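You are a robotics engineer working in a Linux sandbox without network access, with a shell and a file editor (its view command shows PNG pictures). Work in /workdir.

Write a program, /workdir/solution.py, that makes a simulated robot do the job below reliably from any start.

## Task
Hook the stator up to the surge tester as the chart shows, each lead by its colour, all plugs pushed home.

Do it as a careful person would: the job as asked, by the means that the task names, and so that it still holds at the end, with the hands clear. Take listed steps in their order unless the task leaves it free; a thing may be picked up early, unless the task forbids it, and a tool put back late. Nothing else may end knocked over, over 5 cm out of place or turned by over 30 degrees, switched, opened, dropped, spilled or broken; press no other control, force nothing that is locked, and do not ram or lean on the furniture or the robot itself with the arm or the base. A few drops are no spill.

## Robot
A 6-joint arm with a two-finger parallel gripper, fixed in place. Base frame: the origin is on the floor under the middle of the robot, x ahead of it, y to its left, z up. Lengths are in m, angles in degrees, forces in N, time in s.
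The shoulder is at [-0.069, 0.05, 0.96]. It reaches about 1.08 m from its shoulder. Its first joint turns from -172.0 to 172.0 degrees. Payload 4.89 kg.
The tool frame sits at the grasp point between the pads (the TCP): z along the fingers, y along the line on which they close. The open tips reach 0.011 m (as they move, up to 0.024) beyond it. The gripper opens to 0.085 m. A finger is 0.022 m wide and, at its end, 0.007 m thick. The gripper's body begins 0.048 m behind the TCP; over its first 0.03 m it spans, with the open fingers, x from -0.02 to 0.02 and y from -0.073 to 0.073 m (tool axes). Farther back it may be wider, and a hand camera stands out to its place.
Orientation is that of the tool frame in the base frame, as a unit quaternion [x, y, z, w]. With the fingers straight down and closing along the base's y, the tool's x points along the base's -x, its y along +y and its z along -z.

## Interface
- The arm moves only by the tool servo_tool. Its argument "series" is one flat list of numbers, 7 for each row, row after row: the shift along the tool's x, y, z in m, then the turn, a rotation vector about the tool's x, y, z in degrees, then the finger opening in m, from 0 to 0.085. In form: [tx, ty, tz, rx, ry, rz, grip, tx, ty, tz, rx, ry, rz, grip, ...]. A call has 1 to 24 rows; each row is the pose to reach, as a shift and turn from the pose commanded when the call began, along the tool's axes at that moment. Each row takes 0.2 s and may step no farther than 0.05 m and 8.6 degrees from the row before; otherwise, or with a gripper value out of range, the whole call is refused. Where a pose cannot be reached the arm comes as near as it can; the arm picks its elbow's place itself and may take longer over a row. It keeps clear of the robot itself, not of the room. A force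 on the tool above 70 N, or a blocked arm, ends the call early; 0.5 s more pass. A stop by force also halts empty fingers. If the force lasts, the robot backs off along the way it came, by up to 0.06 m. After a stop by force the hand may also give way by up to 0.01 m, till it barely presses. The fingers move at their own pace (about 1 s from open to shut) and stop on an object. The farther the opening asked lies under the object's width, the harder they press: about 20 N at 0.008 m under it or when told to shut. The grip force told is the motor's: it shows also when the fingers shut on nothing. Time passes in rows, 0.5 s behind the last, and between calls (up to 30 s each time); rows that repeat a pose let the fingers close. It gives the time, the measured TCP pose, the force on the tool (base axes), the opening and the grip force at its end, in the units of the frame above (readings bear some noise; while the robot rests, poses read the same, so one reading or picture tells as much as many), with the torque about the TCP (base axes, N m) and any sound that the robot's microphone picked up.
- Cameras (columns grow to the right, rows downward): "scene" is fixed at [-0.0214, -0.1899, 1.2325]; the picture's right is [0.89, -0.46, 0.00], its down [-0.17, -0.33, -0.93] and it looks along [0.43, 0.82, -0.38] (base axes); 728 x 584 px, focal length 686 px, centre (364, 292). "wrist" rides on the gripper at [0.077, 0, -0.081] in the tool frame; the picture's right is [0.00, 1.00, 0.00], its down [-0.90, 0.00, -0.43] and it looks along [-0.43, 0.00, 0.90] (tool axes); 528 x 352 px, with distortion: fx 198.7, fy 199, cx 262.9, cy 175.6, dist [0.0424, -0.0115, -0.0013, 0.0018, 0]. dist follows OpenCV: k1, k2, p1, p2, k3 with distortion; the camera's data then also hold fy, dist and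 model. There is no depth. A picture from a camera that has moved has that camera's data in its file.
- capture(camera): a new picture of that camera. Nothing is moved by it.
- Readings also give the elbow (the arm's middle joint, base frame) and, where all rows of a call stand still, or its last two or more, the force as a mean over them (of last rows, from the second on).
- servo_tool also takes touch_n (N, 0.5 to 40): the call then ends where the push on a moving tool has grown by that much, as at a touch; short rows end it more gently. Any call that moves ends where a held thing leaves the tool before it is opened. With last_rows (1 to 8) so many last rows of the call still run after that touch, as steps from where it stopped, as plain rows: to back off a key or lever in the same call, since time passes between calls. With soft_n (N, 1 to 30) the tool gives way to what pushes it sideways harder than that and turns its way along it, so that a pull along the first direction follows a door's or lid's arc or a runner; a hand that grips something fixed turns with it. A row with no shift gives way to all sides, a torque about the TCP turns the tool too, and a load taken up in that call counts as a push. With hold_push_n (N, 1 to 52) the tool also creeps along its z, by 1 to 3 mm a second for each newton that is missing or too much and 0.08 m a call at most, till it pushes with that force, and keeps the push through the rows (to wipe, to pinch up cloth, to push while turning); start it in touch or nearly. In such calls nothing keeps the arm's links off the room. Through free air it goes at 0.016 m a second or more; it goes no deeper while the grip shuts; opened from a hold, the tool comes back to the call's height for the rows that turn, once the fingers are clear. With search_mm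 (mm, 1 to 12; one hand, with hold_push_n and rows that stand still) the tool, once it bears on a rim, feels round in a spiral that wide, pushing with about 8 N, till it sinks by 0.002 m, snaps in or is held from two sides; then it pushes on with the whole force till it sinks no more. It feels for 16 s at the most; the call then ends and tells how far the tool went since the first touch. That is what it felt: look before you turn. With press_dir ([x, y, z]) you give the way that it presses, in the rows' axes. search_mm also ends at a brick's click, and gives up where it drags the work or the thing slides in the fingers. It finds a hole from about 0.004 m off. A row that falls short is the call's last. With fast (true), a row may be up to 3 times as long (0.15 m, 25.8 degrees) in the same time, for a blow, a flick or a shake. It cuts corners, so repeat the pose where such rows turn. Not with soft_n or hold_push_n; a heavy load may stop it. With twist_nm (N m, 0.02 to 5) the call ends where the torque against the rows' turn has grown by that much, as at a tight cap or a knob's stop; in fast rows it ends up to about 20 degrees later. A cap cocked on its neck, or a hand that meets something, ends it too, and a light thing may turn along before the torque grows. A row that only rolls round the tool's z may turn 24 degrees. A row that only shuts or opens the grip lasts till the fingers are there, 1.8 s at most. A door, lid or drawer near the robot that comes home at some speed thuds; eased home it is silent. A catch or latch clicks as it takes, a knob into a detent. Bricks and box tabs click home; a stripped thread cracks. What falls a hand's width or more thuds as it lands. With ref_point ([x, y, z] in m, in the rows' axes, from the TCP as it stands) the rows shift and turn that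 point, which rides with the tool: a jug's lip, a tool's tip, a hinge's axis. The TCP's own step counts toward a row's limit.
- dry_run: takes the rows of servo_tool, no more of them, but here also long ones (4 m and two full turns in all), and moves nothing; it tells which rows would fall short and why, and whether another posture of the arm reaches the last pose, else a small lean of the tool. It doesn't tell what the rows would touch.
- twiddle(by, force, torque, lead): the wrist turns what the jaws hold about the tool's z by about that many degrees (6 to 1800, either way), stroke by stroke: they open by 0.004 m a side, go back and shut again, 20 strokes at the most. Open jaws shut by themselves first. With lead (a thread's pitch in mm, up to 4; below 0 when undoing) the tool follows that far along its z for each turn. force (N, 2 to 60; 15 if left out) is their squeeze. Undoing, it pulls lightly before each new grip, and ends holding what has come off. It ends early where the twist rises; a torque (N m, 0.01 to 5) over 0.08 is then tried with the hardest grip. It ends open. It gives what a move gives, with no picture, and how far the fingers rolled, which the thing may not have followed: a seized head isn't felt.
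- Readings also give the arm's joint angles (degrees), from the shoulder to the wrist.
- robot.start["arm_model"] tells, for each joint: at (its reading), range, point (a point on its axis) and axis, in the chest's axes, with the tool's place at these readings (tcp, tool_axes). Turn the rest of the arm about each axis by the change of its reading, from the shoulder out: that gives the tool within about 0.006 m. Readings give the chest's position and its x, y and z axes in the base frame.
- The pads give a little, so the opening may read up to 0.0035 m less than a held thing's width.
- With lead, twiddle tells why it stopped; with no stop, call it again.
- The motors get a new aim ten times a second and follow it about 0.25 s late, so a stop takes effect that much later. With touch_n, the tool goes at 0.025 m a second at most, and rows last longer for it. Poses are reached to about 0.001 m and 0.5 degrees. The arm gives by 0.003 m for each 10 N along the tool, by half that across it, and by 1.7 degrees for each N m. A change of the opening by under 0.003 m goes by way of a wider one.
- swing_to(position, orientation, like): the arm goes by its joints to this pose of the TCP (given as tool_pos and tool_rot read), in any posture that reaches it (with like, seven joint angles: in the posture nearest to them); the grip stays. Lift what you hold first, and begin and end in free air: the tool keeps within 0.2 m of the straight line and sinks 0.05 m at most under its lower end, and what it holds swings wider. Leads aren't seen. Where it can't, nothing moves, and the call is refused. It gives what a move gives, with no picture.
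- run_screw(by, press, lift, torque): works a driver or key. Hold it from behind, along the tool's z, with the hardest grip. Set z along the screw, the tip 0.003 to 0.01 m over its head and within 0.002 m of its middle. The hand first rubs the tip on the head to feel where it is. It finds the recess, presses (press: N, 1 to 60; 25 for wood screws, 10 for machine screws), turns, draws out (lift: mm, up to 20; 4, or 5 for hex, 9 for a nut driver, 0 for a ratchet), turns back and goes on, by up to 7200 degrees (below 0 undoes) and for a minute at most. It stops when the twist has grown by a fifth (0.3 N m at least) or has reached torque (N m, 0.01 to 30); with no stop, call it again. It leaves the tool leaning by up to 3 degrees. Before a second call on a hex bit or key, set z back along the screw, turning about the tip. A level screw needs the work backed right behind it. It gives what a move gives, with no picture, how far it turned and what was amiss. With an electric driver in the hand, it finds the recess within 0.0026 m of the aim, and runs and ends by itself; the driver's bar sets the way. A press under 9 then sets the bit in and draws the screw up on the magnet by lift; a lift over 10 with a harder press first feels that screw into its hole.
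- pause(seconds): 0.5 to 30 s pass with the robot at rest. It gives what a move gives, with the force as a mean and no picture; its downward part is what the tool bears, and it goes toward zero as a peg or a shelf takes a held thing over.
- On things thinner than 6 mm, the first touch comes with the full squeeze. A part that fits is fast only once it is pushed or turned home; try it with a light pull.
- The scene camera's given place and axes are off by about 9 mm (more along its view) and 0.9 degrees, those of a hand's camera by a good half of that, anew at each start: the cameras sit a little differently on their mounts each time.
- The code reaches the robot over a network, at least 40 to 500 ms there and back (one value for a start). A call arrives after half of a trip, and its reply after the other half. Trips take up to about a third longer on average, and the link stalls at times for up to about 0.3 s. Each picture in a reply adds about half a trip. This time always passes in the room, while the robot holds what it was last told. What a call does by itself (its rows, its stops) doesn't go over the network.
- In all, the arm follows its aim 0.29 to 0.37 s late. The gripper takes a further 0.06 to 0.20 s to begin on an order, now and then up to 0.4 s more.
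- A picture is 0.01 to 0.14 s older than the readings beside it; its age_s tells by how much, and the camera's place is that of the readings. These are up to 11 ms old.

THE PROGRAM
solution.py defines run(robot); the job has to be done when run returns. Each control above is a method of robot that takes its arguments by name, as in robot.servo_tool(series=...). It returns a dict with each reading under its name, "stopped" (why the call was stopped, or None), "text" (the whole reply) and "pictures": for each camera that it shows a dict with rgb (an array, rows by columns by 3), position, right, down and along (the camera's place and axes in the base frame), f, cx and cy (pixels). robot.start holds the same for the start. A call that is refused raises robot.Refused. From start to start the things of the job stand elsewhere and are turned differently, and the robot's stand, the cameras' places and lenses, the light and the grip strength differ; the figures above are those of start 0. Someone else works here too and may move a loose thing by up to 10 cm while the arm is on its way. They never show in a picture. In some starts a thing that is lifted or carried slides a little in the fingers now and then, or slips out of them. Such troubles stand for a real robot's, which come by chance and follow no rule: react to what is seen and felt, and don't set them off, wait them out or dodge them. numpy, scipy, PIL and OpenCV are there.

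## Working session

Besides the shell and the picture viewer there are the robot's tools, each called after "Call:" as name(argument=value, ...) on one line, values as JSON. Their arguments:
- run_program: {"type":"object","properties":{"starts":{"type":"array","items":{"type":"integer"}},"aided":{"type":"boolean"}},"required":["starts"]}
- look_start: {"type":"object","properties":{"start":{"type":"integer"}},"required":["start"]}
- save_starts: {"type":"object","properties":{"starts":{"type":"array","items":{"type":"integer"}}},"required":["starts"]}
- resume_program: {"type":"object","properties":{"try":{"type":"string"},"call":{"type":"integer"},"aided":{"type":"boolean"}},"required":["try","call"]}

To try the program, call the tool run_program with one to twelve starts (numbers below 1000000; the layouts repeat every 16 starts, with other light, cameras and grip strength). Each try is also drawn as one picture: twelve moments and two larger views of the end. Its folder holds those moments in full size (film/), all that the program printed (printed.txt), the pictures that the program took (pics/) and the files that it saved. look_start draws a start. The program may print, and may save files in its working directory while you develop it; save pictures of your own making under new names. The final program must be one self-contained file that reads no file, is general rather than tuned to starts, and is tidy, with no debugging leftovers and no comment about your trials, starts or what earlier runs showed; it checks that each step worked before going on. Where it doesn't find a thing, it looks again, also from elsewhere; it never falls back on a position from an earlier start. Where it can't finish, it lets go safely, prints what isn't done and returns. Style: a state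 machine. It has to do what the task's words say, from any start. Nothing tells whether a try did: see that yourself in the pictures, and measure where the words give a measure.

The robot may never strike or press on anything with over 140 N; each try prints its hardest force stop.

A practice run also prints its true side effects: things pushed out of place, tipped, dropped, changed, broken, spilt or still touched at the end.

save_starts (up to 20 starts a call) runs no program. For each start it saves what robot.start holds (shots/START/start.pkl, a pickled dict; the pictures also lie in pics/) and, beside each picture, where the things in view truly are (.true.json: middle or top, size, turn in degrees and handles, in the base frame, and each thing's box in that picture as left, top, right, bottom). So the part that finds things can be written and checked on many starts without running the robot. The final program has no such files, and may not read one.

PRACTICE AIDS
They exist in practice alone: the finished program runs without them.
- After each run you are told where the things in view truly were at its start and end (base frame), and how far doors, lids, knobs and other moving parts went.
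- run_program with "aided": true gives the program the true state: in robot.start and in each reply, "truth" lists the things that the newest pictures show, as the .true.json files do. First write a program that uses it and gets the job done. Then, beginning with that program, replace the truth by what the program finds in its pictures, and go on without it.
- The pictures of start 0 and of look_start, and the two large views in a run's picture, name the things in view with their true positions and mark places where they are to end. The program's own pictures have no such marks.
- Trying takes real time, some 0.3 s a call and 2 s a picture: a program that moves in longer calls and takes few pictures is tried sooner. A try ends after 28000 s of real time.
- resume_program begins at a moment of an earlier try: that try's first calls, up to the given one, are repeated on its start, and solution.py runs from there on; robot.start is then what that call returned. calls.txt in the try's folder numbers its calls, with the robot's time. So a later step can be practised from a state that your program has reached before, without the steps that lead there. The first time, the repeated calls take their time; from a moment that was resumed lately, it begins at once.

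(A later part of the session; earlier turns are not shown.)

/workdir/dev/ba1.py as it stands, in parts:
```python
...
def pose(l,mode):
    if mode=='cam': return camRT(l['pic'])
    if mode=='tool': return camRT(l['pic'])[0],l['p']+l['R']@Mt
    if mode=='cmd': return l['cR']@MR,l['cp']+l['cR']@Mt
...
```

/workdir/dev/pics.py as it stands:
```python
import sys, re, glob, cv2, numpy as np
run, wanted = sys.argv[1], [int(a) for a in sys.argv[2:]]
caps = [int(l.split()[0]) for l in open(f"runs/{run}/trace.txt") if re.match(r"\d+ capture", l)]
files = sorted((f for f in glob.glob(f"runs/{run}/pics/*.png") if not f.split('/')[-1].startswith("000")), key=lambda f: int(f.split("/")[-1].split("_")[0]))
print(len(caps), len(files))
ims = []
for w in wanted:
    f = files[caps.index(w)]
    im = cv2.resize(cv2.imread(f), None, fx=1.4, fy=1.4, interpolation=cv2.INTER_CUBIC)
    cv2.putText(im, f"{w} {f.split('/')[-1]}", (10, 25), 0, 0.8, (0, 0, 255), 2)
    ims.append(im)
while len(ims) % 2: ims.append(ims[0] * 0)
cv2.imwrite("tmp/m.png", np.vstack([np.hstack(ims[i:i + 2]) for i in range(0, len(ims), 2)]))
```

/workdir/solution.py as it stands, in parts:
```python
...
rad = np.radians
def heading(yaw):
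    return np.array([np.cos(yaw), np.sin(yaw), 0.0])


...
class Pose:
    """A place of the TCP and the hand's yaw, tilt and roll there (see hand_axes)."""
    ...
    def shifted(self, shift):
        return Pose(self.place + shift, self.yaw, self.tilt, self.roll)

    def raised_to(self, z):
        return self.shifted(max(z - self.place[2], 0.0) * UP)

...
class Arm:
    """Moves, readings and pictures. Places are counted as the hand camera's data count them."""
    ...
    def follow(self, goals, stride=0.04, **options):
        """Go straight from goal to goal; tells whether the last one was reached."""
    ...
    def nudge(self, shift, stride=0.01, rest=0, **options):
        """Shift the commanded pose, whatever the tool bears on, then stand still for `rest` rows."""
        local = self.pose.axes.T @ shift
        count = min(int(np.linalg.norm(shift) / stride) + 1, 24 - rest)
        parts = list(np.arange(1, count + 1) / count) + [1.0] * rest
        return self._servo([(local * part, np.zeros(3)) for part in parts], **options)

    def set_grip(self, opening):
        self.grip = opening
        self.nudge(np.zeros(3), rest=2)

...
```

```bash
cd /workdir && sed -n 107,272p src/p5_plan.py
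```

```text
    def way_over(self, start, goal, opening):
        """Poses that take the empty hand up, across and down to a goal."""
        near = np.linalg.norm((goal.place - start.place)[:2]) < 0.06 and abs(wrap(goal.yaw - start.yaw)) < rad(30)
        for height in ([0.0] if near else []) + [0.16, 0.19, 0.25, 0.3]:
            way = [self.within_reach(pose.raised_to(BENCH_Z + height)) for pose in (start, goal)] + [goal]
            if self.way_is_clear([start] + way, opening, 0.02):
                break
        return way

    def way_round(self, start, goal, hold):
        """Poses that take a held plug to a goal at its height, round the boxes; None if there is no such way."""
        back = -heading(self.yaw)
        along, swing = goal.place - start.place, wrap(goal.yaw - start.yaw)
        along -= (along @ back) * back
        detours = [[]] + [[Pose(start.place + out * back + share * along, start.yaw + turned * swing, start.tilt)]
                          for out in (0.02, 0.04, 0.07, 0.1, 0.14, 0.18) for share in (0.4, 0.15, 0.0)
                          for turned in (0.5, 0.0)]
        for detour in detours:
            if self.way_is_clear([start] + detour + [goal], 2 * BODY_RADIUS, 0.012, hold) and all(
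                    map(self.arm.reaches, detour)):
                return detour + [goal]
        return None

    def roll_at(self, socket, hold):
        """The least roll of the hand about a held plug that leaves room to push it home and let go, or None."""
        options = []
        for roll in rad([0, 8, -8, 16, -16, 24, -24, 32, -32]):
            home = hold.pose_for(socket.plug().place, socket.yaw, roll)
            room = min(self.room(home, 2 * BODY_RADIUS), self.room(home, RELEASE))
            if room > 0.0012 and home.tilt < rad(38) and self.arm.reaches(home):
                others = min(panel.distance(self.hand(home, RELEASE)).min()
                             for panel in self.panels if panel is not socket.panel)
                options.append((abs(roll) - 40 * min(room, 0.003) - 40 * min(others, 0.008), roll))
        return min(options)[1] if options else None

    def _best(self, options, margin, suits=lambda pinch: True):
        """The cheapest of some (cost, pinch) that suits and that the arm can reach and come down to."""
        for _, pinch in sorted(options, key=lambda option: option[0]):
            if (self.room(pinch.pose, pinch.opening) > margin and self.room_above(pinch.pose, pinch.opening) > margin
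                    and self.arm.reaches(pinch.pose) and self.arm.reaches(pinch.pose.shifted(0.055 * UP))
                    and suits(pinch)):
                return pinch
        return None

    @staticmethod
    def _crowding(bench, layer, place, yaw, inner, opening):
        """How much of other leads lies where the fingers come down and shut."""
        asides = np.arange(inner * 1000, (opening / 2 + FINGER_THICKNESS) * 1000 + 1.1)
        sides = [bench.read(layer, laid(patch(range(-13, 10, 2), side * asides), place, yaw)) for side in (1, -1)]
        return float(np.sum(np.clip((np.array(sides) - 0.35) / 0.4, 0, 1))) / 20

    def grasp(self, plug, bench=None, margin=0.004):
        """How to take a plug by its body so that it can be pushed home; None if the hand has no room."""
        others = bench and bench.others(plug.colour)
        place, options = plug.along(-0.0015), []
        for skew in (0, -8, 8, -16, 16):
            yaw = plug.yaw + rad(skew)
            for play in (0.011, 0.007, 0.0045):
                opening = 2 * BODY_RADIUS + play + 0.02 * np.tan(rad(abs(skew)))
                crowding = self._crowding(bench, others, place, yaw, 0.0085, opening) if bench else 0.0
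                for tilt in (20, 25, 30):
                    cost = 3 * min(crowding, 1) + crowding + abs(skew) / 16 + (tilt - 20) / 12 + (0.011 - play) * 60
                    options.append((cost, Pinch(tips_on_bench(place, yaw, rad(tilt)), opening, crowding)))
        return self._best(options, margin)

    def cable_pinch(self, plug, bench, skip=()):
        """How to take a lead by its cable near the plug; None if no spot is free."""
        others, options = bench.others(plug.colour), []
        for index in range(3, min(len(plug.cable) - 2, 36)):
            place, along = plug.cable[index], plug.cable[index - 2] - plug.cable[index + 2]
            if bench.read(bench.cover[plug.colour], plug.cable[index - 2:index + 3]).min() < 0.3:
                continue
            repeats = sum(np.linalg.norm((place - tried)[:2]) < 0.012 for tried in skip)
            for skew, play in ((0, 0.009), (0, 0.005), (-20, 0.008), (20, 0.008)):
                yaw = np.arctan2(along[1], along[0]) + rad(skew)
                opening = 2 * CABLE_RADIUS + play + 0.02 * np.tan(rad(abs(skew)))
                crowding = self._crowding(bench, others, place, yaw, 0.0, opening)
                for tilt in (10, 25):
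                    cost = 3 * crowding + index / 12 + abs(skew) / 30 - 100 * play + tilt / 40 + 2 * repeats
                    options.append((cost, Pinch(tips_on_bench(place, yaw, rad(tilt)), opening, crowding)))
        return self._best([option for option in options if option[1].crowding < 1.2], 0.005)

    def peel(self, plug, panel, bench, skip=()):
        """How to pinch a cable near where it runs under a box, and the way that peels it out from there."""
        others, options = bench.others(plug.colour), []
        inward = -np.sign(panel.local(plug.cable[-1])[1] + 0.5 * panel.local(plug.place)[1]) * left_of(panel.yaw)
        for index in range(max(len(plug.cable) - 24, 1), len(plug.cable) - 4):
            place, along = plug.cable[index], plug.cable[max(index - 2, 0)] - plug.cable[index + 2]
            repeats = sum(np.linalg.norm((place - tried)[:2]) < 0.012 for tried in skip)
            for (skew, tilt), reverse in product(((0, 0), (0, 12), (0, 24), (-22, 0), (22, 0), (-15, 12), (15, 12)),
                                                 (0, np.pi)):
                yaw = np.arctan2(along[1], along[0]) + rad(skew) + reverse
                opening = 0.015 + 0.022 * np.tan(rad(abs(skew)))
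                crowding = self._crowding(bench, others, place, yaw, 0.002, opening)
                cost = (3 * crowding + min(index / 6, 1 + (len(plug.cable) - index) / 20) + abs(skew) / 40
                        + tilt / 40 + 2 * repeats - np.cos(yaw - panel.yaw))
                options.append((cost, Pinch(tips_on_bench(place, yaw, rad(tilt)), opening, crowding)))

        def has_way(pinch):
            start = pinch.pose.shifted(0.018 * UP)
            clear = start.shifted(-max(panel.local(start.place)[0] + 0.085, 0.0) * heading(panel.yaw))
            end = clear.shifted(-max(panel.local(clear.place)[0] + 0.15, 0.0) * heading(panel.yaw) + 0.17 * inward)
            pinch.way, pinch.most_pull = [start, clear, end], panel.most_pull
            return self.way_is_clear(pinch.way, 0.003, 0.008) and all(map(self.arm.reaches, pinch.way))

        return self._best(options, 0.005, has_way)

    def hook(self, plug, bench, skip=(), pinned=False):
        """Where shut fingers can get between a cable and the boxes, and how far to draw them back from there."""
        others, options = bench.others(plug.colour), []
        lacking = max(0.007 - self.room_above(tips_on_bench(plug.place, plug.yaw, rad(20)), 0.022), 0.008)
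        first, last = (max(len(plug.cable) - 22, 0), len(plug.cable) - 10) if pinned else (0, len(plug.cable) - 2)
        for index in range(first, min(last, first + 44)):
            place, along = plug.cable[index], plug.cable[max(index - 2, 0)] - plug.cable[index + 2]
            across = np.arctan2(along[0], -along[1])
            sides = np.array([heading(across), -heading(across)])
            across += np.pi * np.argmin(self.box_distance(place + 0.02 * sides) - 0.01 * sides @ heading(self.yaw))
            repeats = sum(np.linalg.norm((place - tried)[:2]) < 0.02 for tried in skip)
            for skew in (0, -15, 15):
                for gap in (0.005, 0.003):
                    yaw = across + rad(skew)
                    middle = place + (CABLE_RADIUS + gap + 0.01) * heading(yaw)
                    under = bench.read(others, laid(patch(range(-12, 3, 2), range(-9, 10, 2)), middle, yaw))
                    crowding = float(np.sum(np.clip((under - 0.35) / 0.4, 0, 1))) / 10
                    pinch = Pinch(tips_on_bench(middle, yaw, rad(25)), 0.0, crowding)
                    pinch.stroke = gap + (0.08 if pinned else min(0.8 * lacking + 0.001 * index, 0.07))
                    farness = (last - index if pinned else index) / 8
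                    options.append((3 * crowding + farness + abs(skew) / 30 - 100 * gap + 2 * repeats, pinch))
        return self._best(options, 0.003)

    def pull_in(self, pinch, hidden):
        """Where to take a pinched cable so that it comes far away from a place and stays on the open bench."""
        goals = [pinch.pose.shifted(length * heading(self.yaw + rad(angle)))
                 for length in (0.06, 0.1, 0.14) for angle in range(-80, 81, 20)]
        goals.sort(key=lambda goal: -np.linalg.norm(goal.place - hidden) - 0.5 * self.edge_distance(goal.place))
        return next((goal for goal in goals if self.room(goal, pinch.opening) > 0.02 and self.arm.reaches(goal)
                     and self.way_is_clear([pinch.pose, goal], pinch.opening, 0.01)), None)

    def free_spot(self, plug, bench, anchor=None, towed=False):
        """A nearby place and yaw where a plug could be grasped with ease; a towed plug must trail there unhindered."""
        others = bench.others(plug.colour)
        taken = np.max([others, bench.unseen * 0.5, (1 - bench.bare) * 0.4], 0)
        close, wide = patch(range(-24, 31, 3), range(-21, 22, 3)), patch(range(-36, 41, 4), range(-32, 33, 4))
        body, options = patch(range(-14, 19, 4), range(-6, 7, 3)), []
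        shifts = patch(range(-140, 41, 10), range(-160, 161, 10))
        for shift in shifts[-shifts[:, 0] >= np.maximum(np.abs(shifts[:, 1]), 0.03)] if towed else shifts:
            place = at_height(laid(shift, plug.place, plug.yaw), REST_Z)
            if self.edge_distance(place) < 0.05 or self.distance(place) < (0.045 if towed else 0.06):
                continue
            if anchor is not None and np.linalg.norm(place - anchor) > max(np.linalg.norm(plug.place - anchor), 0.4):
                continue
            cost = 8 * np.linalg.norm(shift)
            if towed:
                trail = laid(np.linspace(0, 1, 7)[:, None, None] * shift + body, plug.place, plug.yaw)
                cost += 40 * np.clip(bench.read(others, trail) - 0.3, 0, 1).mean() + 12 * abs(shift[1])
            for swing in (0,) if towed else (0, -25, 25):
                yaw = plug.yaw + rad(swing)
                crowding = sum(weight * np.clip(bench.read(taken, laid(zone, place, yaw)) - 0.25, 0, 1).mean()
                               for weight, zone in ((60, close), (12, wide)))
                options.append((cost + crowding + abs(swing) / 100, Plug(plug.colour, place, yaw)))
        for _, spot in sorted(options, key=lambda option: option[0])[:150]:
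            pose = tips_on_bench(spot.place, spot.yaw, rad(22))
            if self.room(pose, 0.024) > (0.01 if towed else 0.018) and self.arm.reaches(pose):
                return spot
        return None
```

```bash
cd /workdir && awk '/===== fetch/{f=1} /===== (scan|inspect|check)/{f=0} f' runs/039_start210/trace.txt | grep -E "cable_pinch|touch_n': 5|capture|touch_down|w0.00" | sed "s/'//g" | cut -c1-125 | awk '/capture/{print; n=0; next} /cable_pinch/{print; next} /touch_n: 5/{print}' | head -40; sed -i 's/fx=1.4, fy=1.4/fx=Z, fy=Z/; s/^ims = \[\]/import os; Z = float(os.environ.get("Z", 1.4)); N = int(os.environ.get("N", 2)); ims = []/; s/len(ims) % 2/len(ims) % N/; s/ims\[i:i + 2\]/ims[i:i + N]/; s/len(ims), 2)/len(ims), N)/' dev/pics.py; Z=1 N=3 dev/py dev/pics.py 039_start210 $(awk '/===== fetch/{f=1} f&&/capture/{print $1; f=0}' runs/039_start210/trace.txt | sed -n 2,10p)
```

```text
555 capture wrist
# cable_pinch -> pinch P[0.2359, 0.4579, 0.766] y157 t10 w14 cr0.15
566 t1127.0 r17 {touch_n: 5} p[0.3237, 0.5683, 0.7833] F[-0.5, -0.1, 0.7] w0.0028 g34.2 
580 capture wrist
# cable_pinch -> pinch P[0.2344, 0.4575, 0.766] y177 t10 w14 cr0.00
591 t1182.6 r17 {touch_n: 5} p[0.3221, 0.5669, 0.7824] F[-0.7, 0.2, -1.0] w0.0033 g34.6 
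605 capture wrist
# cable_pinch -> pinch P[0.2856, 0.5162, 0.766] y136 t10 w14 cr0.00
614 t1234.4 r17 {touch_n: 5} p[0.2915, 0.3782, 0.7817] F[3.3, 3.9, -0.2] w0.0021 g33.7 
644 capture wrist
# cable_pinch -> pinch P[0.2351, 0.4091, 0.766] y-177 t10 w14 cr0.00
655 t1316.7 r17 {touch_n: 5} p[0.3226, 0.5184, 0.7831] F[-1.2, -0.2, -0.7] w0.0024 g34.2 
669 capture wrist
# cable_pinch -> pinch P[0.2333, 0.4957, 0.766] y156 t10 w14 cr0.76
680 t1370.9 r17 {touch_n: 5} p[0.3217, 0.6065, 0.7833] F[-0.1, -1.3, -0.8] w0.0027 g33.8 
715 capture wrist
# cable_pinch -> pinch P[0.236, 0.5828, 0.766] y-162 t10 w14 cr0.00
752 capture wrist
# cable_pinch -> pinch P[0.2499, 0.5723, 0.766] y159 t10 w14 cr0.00
763 t1539.5 r17 {touch_n: 5} p[0.2647, 0.6095, 0.7806] F[1.6, -2.8, -0.2] w0.0024 g33.4 {stopped: stopped in row 8: the force
777 capture wrist
# cable_pinch -> pinch P[0.2344, 0.6042, 0.766] y-168 t10 w14 cr0.00
798 capture wrist
# cable_pinch -> pinch P[0.2464, 0.5948, 0.766] y178 t10 w14 cr0.00
833 capture wrist
# cable_pinch -> pinch P[0.2385, 0.5842, 0.766] y166 t10 w14 cr0.00
844 t1701.1 r17 {touch_n: 5} p[0.2837, 0.6361, 0.7819] F[0.3, -4.4, 0.9] w0.0025 g33.7 {stopped: stopped in row 11: the force
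858 capture wrist
# cable_pinch -> pinch P[0.2412, 0.6171, 0.766] y-170 t10 w14 cr0.00
881 capture wrist
# cable_pinch -> pinch P[0.2579, 0.6088, 0.766] y171 t10 w14 cr0.00
892 t1797.3 r17 {touch_n: 5} p[0.2661, 0.6251, 0.7823] F[2.3, -4.2, 0.3] w0.0022 g33.8 {stopped: stopped in row 5: the force 
162 162
```

View /workdir/tmp/m.png

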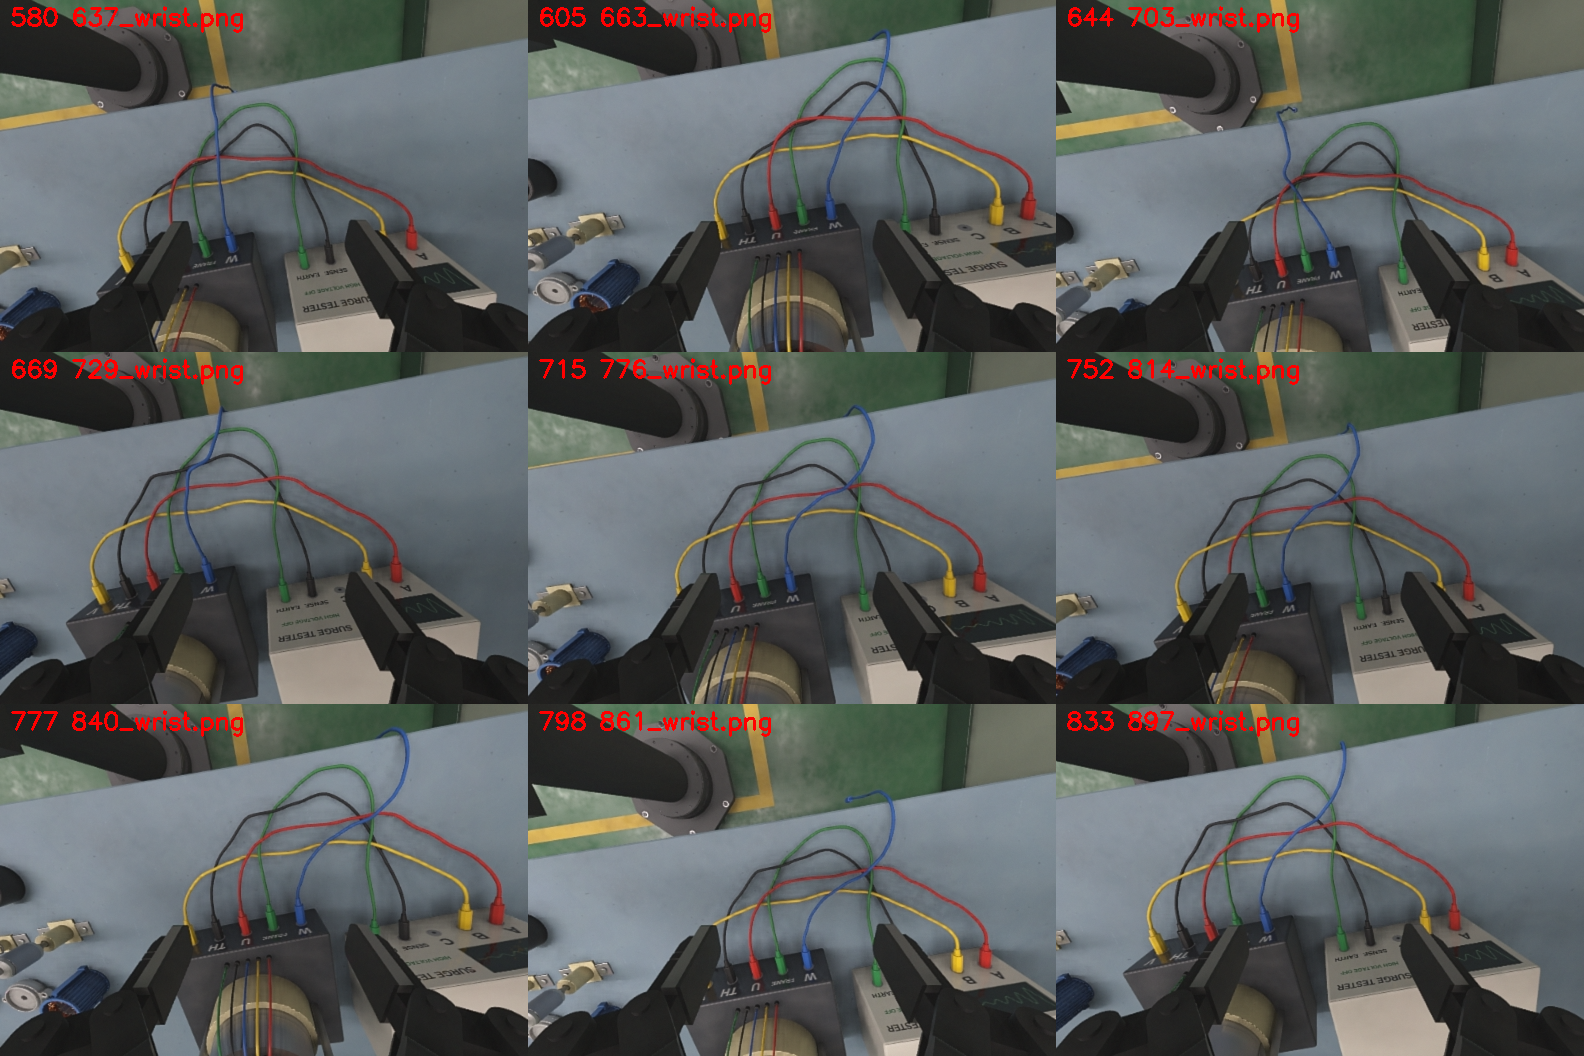

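```bash
cd /workdir && ls dev; grep -ln "resume\|pickle" dev/*.py; cat dev/data.py | head -60; sed -n 1,75p src/p2_panel.py | grep -v '^$' | head -70
```

```text
ba0.py
ba1.py
base.py
build.sh
cam.py
chaos.py
crowd.py
data.py
e1.py
e2.py
e3.py
e4.py
e5.py
e6.py
fingers.py
forces.py
gaps.py
holds.py
hooks.py
insp.py
log.py
mont.py
offl.py
peel.py
pics.py
press.py
py
refits.py
st.py
sub.py
t133.py
t133b.py
t_area.py
t_det.py
t_det2.py
t_det3.py
t_dims.py
t_dims2.py
t_pin.py
t_shade.py
t_tow.py
top.py
tr.sh
dev/ba0.py
dev/ba1.py
dev/base.py
dev/data.py
dev/hooks.py
dev/offl.py
dev/t_area.py
dev/t_shade.py
import sys,os,glob,json,pickle,re
sys.path.insert(0,'/workdir/dev')
from mont import mont
_src=''.join(open(f).read() for f in sorted(glob.glob('/workdir/src/p*.py')))
exec(compile(_src,'src','exec'),globals())
np.set_printoptions(precision=4,suppress=True,linewidth=170)
def calls(run):
    out=[];f=open(f'{run}/calls.pkl','rb')
    while True:
        try: out.append(pickle.load(f))
        except EOFError: return out
def new_panels():
    return [Panel('tester',(1.0,0.6,0.17),25,0.17,0.125),Panel('stator',(0.35,1.0,0.2),45,0.19,0.075,(0.012,0.19,0.09,0.185))]
def load_view(run,n,mount,C):
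    p=json.load(open(f'{run}/pics/{n:03d}_wrist.json')); p['rgb']=cv2.imread(f'{run}/pics/{n:03d}_wrist.png')[...,::-1]
    d=[c[3] for c in C if c[0]<=n and c[1]!='keep' and 'tool_rot' in c[3]][-1]
    v=View(p,mount,opening=d['grip_width']); R=Rotation.from_quat(d['tool_rot']).as_matrix()
    v.tool=R,v.told_place-R@CAMERA_MOUNT; v.n=n
    return v
def survey(run):
    C=calls(run); mount,offset,poses,middle,yaw=[c[3] for c in C if c[1]=='keep' and c[2]=='cal'][-1][:5]
    P=new_panels()
    for p,q in zip(P,poses): p.pose=q
    ns=[int(os.path.basename(f)[:3]) for f in sorted(glob.glob(f'{run}/pics/*_wrist.png'))]
    return P,[load_view(run,n,mount,C) for n in ns],yaw,C
def true_plugs(start):
    out=[]
    for cam in ('scene','wrist'):
        for t in json.load(open(f'/workdir/shots/{start}/pics/000_{cam}.true.json'))['things']:
            if 'plug' in t['name'] and not any(np.allclose(t['centre'],o[1]) for o in out): out.append((t['name'].split()[0],np.array(t['centre'])))
    return out
SURVEYS=sorted(glob.glob('/workdir/runs/011_start*')+['/workdir/runs/009_start%d'%s for s in (17,20,24)],key=lambda r:int(r.split('start')[-1])%16)
def job_views(run):
    """[(call number, state, view, panels)] of the pictures of a run"""
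    C=calls(run); fs=sorted((f for f in glob.glob(f'{run}/pics/*_wrist.png') if not os.path.basename(f).startswith('000')),key=lambda f:int(os.path.basename(f).split('_')[0]))
    caps=[i for i,c in enumerate(C) if c[1]=='capture' and c[2].get('camera')=='wrist']; out=[]
    for i,f in zip(caps[-len(fs):],fs):
        J=[c[3] for c in C[:i] if c[1]=='keep' and c[2]=='job'][-1]; P=new_panels()
        for p,q in zip(P,J['poses']): p.pose=q
        p=json.load(open(f[:-4]+'.json')); p['rgb']=cv2.imread(f)[...,::-1]
        d=[c[3] for c in C[:i] if c[1]!='keep' and 'tool_rot' in c[3]][-1]
        v=View(p,J['mount'],opening=d['grip_width']); R=Rotation.from_quat(d['tool_rot']).as_matrix()
        v.tool=R,v.told_place-R@CAMERA_MOUNT; v.file=f; out.append((C[i][0],J['state'],v,P))
    return out
def tile(seen,plug,half=(45,30),z=5):
    v=seen.view; c=np.round(v.project(plug.place)).astype(int); r0,c0=max(c[1]-half[0],0),max(c[0]-half[1],0)
    sl=np.s_[r0:r0+2*half[0],c0:c0+2*half[1]]
    a=np.clip(v.rgb[sl][...,::-1]*150/np.percentile(v.rgb[sl],80),0,255).astype(np.uint8)
    b=np.repeat((seen.cover[plug.colour][sl]*255).astype(np.uint8)[...,None],3,2); b[seen.hand[sl]]=(80,0,0)
    out=[]
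    for im in (a,b):
        im=cv2.resize(im,None,fx=z,fy=z,interpolation=cv2.INTER_NEAREST)
        for piece in (PLUG_BODY,PLUG_BOOT,PLUG_PIN):
            px=(v.project(plug.carry(piece))-(c0,r0)+0.5)*z
            cv2.polylines(im,[cv2.convexHull(np.round(px).astype(np.int32))],True,(255,0,255),1)
        out.append(im)
    return np.vstack(out)
# ---------------------------------------------------------------- the two socket panels
PATCH_STEP = 0.0005
LABEL_RISE, LABEL_SIZE = 0.0205, (18, 39)
def ring_pattern(shades, step, blur):
    """A socket's look from the front; `shades` are those of the face, the ring and the hole."""
    fine = np.arange(-64, 65) * 0.00025
    radius = np.hypot(*np.meshgrid(fine, fine))
    pattern = np.select([radius < HOLE_RADIUS, radius < RING_RADIUS], shades[:0:-1], shades[0]).astype(np.float32)
    pattern = cv2.GaussianBlur(pattern, (0, 0), blur / 0.00025)
    half, stride = int(0.0112 / step), round(step / 0.00025)
    picks = 64 + stride * np.arange(-half, half + 1)
    return pattern[np.ix_(picks, picks)]
def peak_offset(before, at, after):
    """Where the parabola through three neighbouring values has its top."""
    return 0.5 * (before - after) / min(before - 2 * at + after, -1e-9)
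class Panel:
    """The front of a box with a row of five sockets.
    `pose` holds the middle socket's place, the yaw into it and the row's slope. `most_pull` is how hard a lead under
    the box may be pulled; `tower` is what stands on the box, as (front, back, half width, top).
    """
    def __init__(self, name, shades, most_pull, depth, height, tower=None):
        self.name, self.shades, self.most_pull = name, shades, most_pull
        self.blocks = [(0.0, depth, PANEL_WIDTH / 2, height)] + ([tower] if tower else [])
        self.pose, self.labels = None, None
    @property
    def yaw(self):
        return self.pose[3]
    def point(self, right, rise=0.0, pose=None):
        """Points on the face, to the right of the middle socket and above it."""
        pose = self.pose if pose is None else pose
        right, rise = np.asarray(right, float)[..., None], np.asarray(rise, float)[..., None]
        return pose[:3] - right * left_of(pose[3]) + (rise + right * pose[4]) * UP
    def socket(self, index):
        return self.point((index - 2) * SOCKET_PITCH)
    def local(self, points):
        """How far points lie behind the face and to the left of its middle."""
        return (points - self.pose[:3]) @ heading(self.yaw), (points - self.pose[:3]) @ left_of(self.yaw)
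    def distance(self, points):
        """How far points are from the box and from what stands on it."""
        ahead, aside = self.local(points)
        height = points[..., 2] - self.pose[2] + SOCKET_HEIGHT
        distances = []
        for front, back, half_width, top in self.blocks:
            beyond = np.stack([np.maximum(front - ahead, ahead - back), np.abs(aside) - half_width, height - top])
            distances.append(np.linalg.norm(np.maximum(beyond, 0), axis=0) + np.minimum(beyond.max(0), 0))
        return np.min(distances, 0)
    def outlines(self):
        """Points on the edges of the box and of what stands on it."""
        ahead = heading(self.yaw)
        return [np.array([self.point(right, height - SOCKET_HEIGHT) + depth * ahead
                          for right in np.linspace(-half_width, half_width, 5)
                          for depth in np.linspace(front, back, 5) for height in np.linspace(0, top, 3)])
                for front, back, half_width, top in self.blocks]
    def marks(self, step, blur):
        """What can be told apart on the face, as (right, rise, pattern): the rings and, once seen, the labels."""
        rights = (np.arange(5) - 2) * SOCKET_PITCH
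        ring = ring_pattern(self.shades, step, blur)
```

```bash
cd /workdir && cat > tmp/exp.py <<'E'


def run(robot):
    pics = robot.capture(camera="wrist")
    start = dict(robot.start); start["pictures"] = pics["pictures"]
    robot.start = start
    arm = Arm(robot)
    arm.grip = 0.022
    read = arm._read
    def told(reply):
        read(reply); print(np.round(arm.pose.place, 3), np.round(np.degrees(arm.pose.yaw)), np.round(arm.force, 1), arm.opening, reply["grip_force"], reply.get("heard"), bool(reply["stopped"]))
    arm._read = told
    rise = arm.pose.raised_to(0.9)
    goal = Pose((0.285, 0.26, 0.9), rad(-65), rad(-4))
    for target in (rise, goal):
        for go in range(4):
            if arm.follow([target], touch_n=4): break
            robot.capture(camera="wrist")
            arm.nudge(np.zeros(3), rest=3)
            arm.follow([arm.pose.shifted(0.03 * heading(np.arctan2(arm.force[1], arm.force[0])))], 0.01, touch_n=6)
            arm.set_grip(0.085)
            robot.capture(camera="wrist")
            arm.set_grip(0.03)
    robot.capture(camera="wrist")
E
cat src/p*.py tmp/exp.py > solution.py; awk '$2>891 && $2<895' runs/039_start219/calls.txt
```

```text
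460 891.4 s servo_tool
461 893.2 s servo_tool
462 894.2 s servo_tool
```

Call:
resume_program(try="039_start219", call=461)

```text
start 219: the program ran to its end; ended at 918 s after 11 calls; force stops 0; side effects: none; picture: runs/040_start219/film.png
truly, at the start (base frame, m): red test lead middle [0.354, 0.539, 0.744]; red test plug middle [0.424, 0.778, 0.746], turned -33.0 degrees; red test plug middle [0.348, 0.284, 0.746], turned 179.0 degrees; yellow test lead middle [0.49, 0.626, 0.743]; yellow test plug middle [0.502, 0.882, 0.746], turned 178.0 degrees; yellow test plug middle [0.492, 0.369, 0.746], turned 1.0 degrees; blue test lead middle [0.326, 0.644, 0.744]; blue test plug middle [0.344, 0.898, 0.746], turned -180.0 degrees; blue test plug middle [0.323, 0.387, 0.746], turned -5.0 degrees; black test lead middle [0.461, 0.526, 0.743]; black test plug middle [0.448, 0.784, 0.746], turned 8.0 degrees; black test plug middle [0.49, 0.271, 0.746], turned -172.0 degrees; green test lead middle [0.35, 0.605, 0.743]; green test plug middle [0.308, 0.86, 0.746], turned 7.0 degrees; green test plug middle [0.392, 0.351, 0.746], turned 176.0 degrees
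truly, at the end (base frame, m): red test lead middle [0.357, 0.535, 0.751]; red test plug middle [0.35, 0.284, 0.747], turned 6.0 degrees; yellow test lead middle [0.431, 0.498, 0.757]; yellow test plug middle [0.53, 0.336, 0.78], turned 103.0 degrees; blue test lead middle [0.324, 0.585, 0.752]; blue test plug middle [0.496, 0.653, 0.78], turned -69.0 degrees; blue test plug middle [0.322, 0.386, 0.747], turned -170.0 degrees; black test lead middle [0.424, 0.476, 0.796]; black test plug middle [0.508, 0.615, 0.78], turned -52.0 degrees; black test plug middle [0.528, 0.376, 0.78], turned -81.0 degrees; green test lead middle [0.41, 0.555, 0.759]; green test plug middle [0.52, 0.577, 0.78], turned -84.0 degrees; green test plug middle [0.523, 0.456, 0.78], turned 93.0 degrees; small rotor middle [0.46, 0.125, 0.807], turned -90.0 degrees; fan cowl middle [0.37, 0.07, 0.755], turned -90.0 degrees; stator frame middle [0.565, 0.125, 0.77], turned -90.0 degrees
[0.482 0.451 0.886] 4.0 [-0.1 -0.1 -2.1] 0.0218 0.2 None True
[0.482 0.451 0.885] 3.0 [-0.1 -0.6 -1.5] 0.0215 0.7 None False
[0.475 0.422 0.885] 4.0 [-0.1 -0.2 -0.1] 0.0215 0.0 None False
[0.475 0.422 0.886] 4.0 [-0.  -0.1 -0.4] 0.0849 0.1 None False
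[0.475 0.422 0.886] 4.0 [-0.   0.  -0.1] 0.0301 0.0 None False
[0.482 0.451 0.9  ] 3.0 [-0.2 -0.3 -0.5] 0.0301 0.0 None False
[0.284 0.262 0.899] -65.0 [0.1 0.6 1.4] 0.0301 0.1 None False
```

```bash
cd /workdir && cat > dev/last.py <<'E'
import sys, glob, cv2, numpy as np
run, count = sys.argv[1], int(sys.argv[2]); Z = float(sys.argv[3]) if len(sys.argv) > 3 else 1.0; N = int(sys.argv[4]) if len(sys.argv) > 4 else 2
fs = sorted((f for f in glob.glob(f'runs/{run}/pics/*_wrist.png')), key=lambda f: int(f.split('/')[-1].split('_')[0]))[-count:]
ims = []
for f in fs:
    im = cv2.resize(cv2.imread(f), None, fx=Z, fy=Z, interpolation=cv2.INTER_CUBIC)
    cv2.putText(im, f.split('/')[-1], (10, 25), 0, 0.7, (0, 0, 255), 2); ims.append(im)
while len(ims) % N: ims.append(ims[0] * 0)
cv2.imwrite('tmp/m.png', np.vstack([np.hstack(ims[i:i + N]) for i in range(0, len(ims), N)]))
E
dev/py dev/last.py 040_start219 4 1.1
```

```text
(no output)
```

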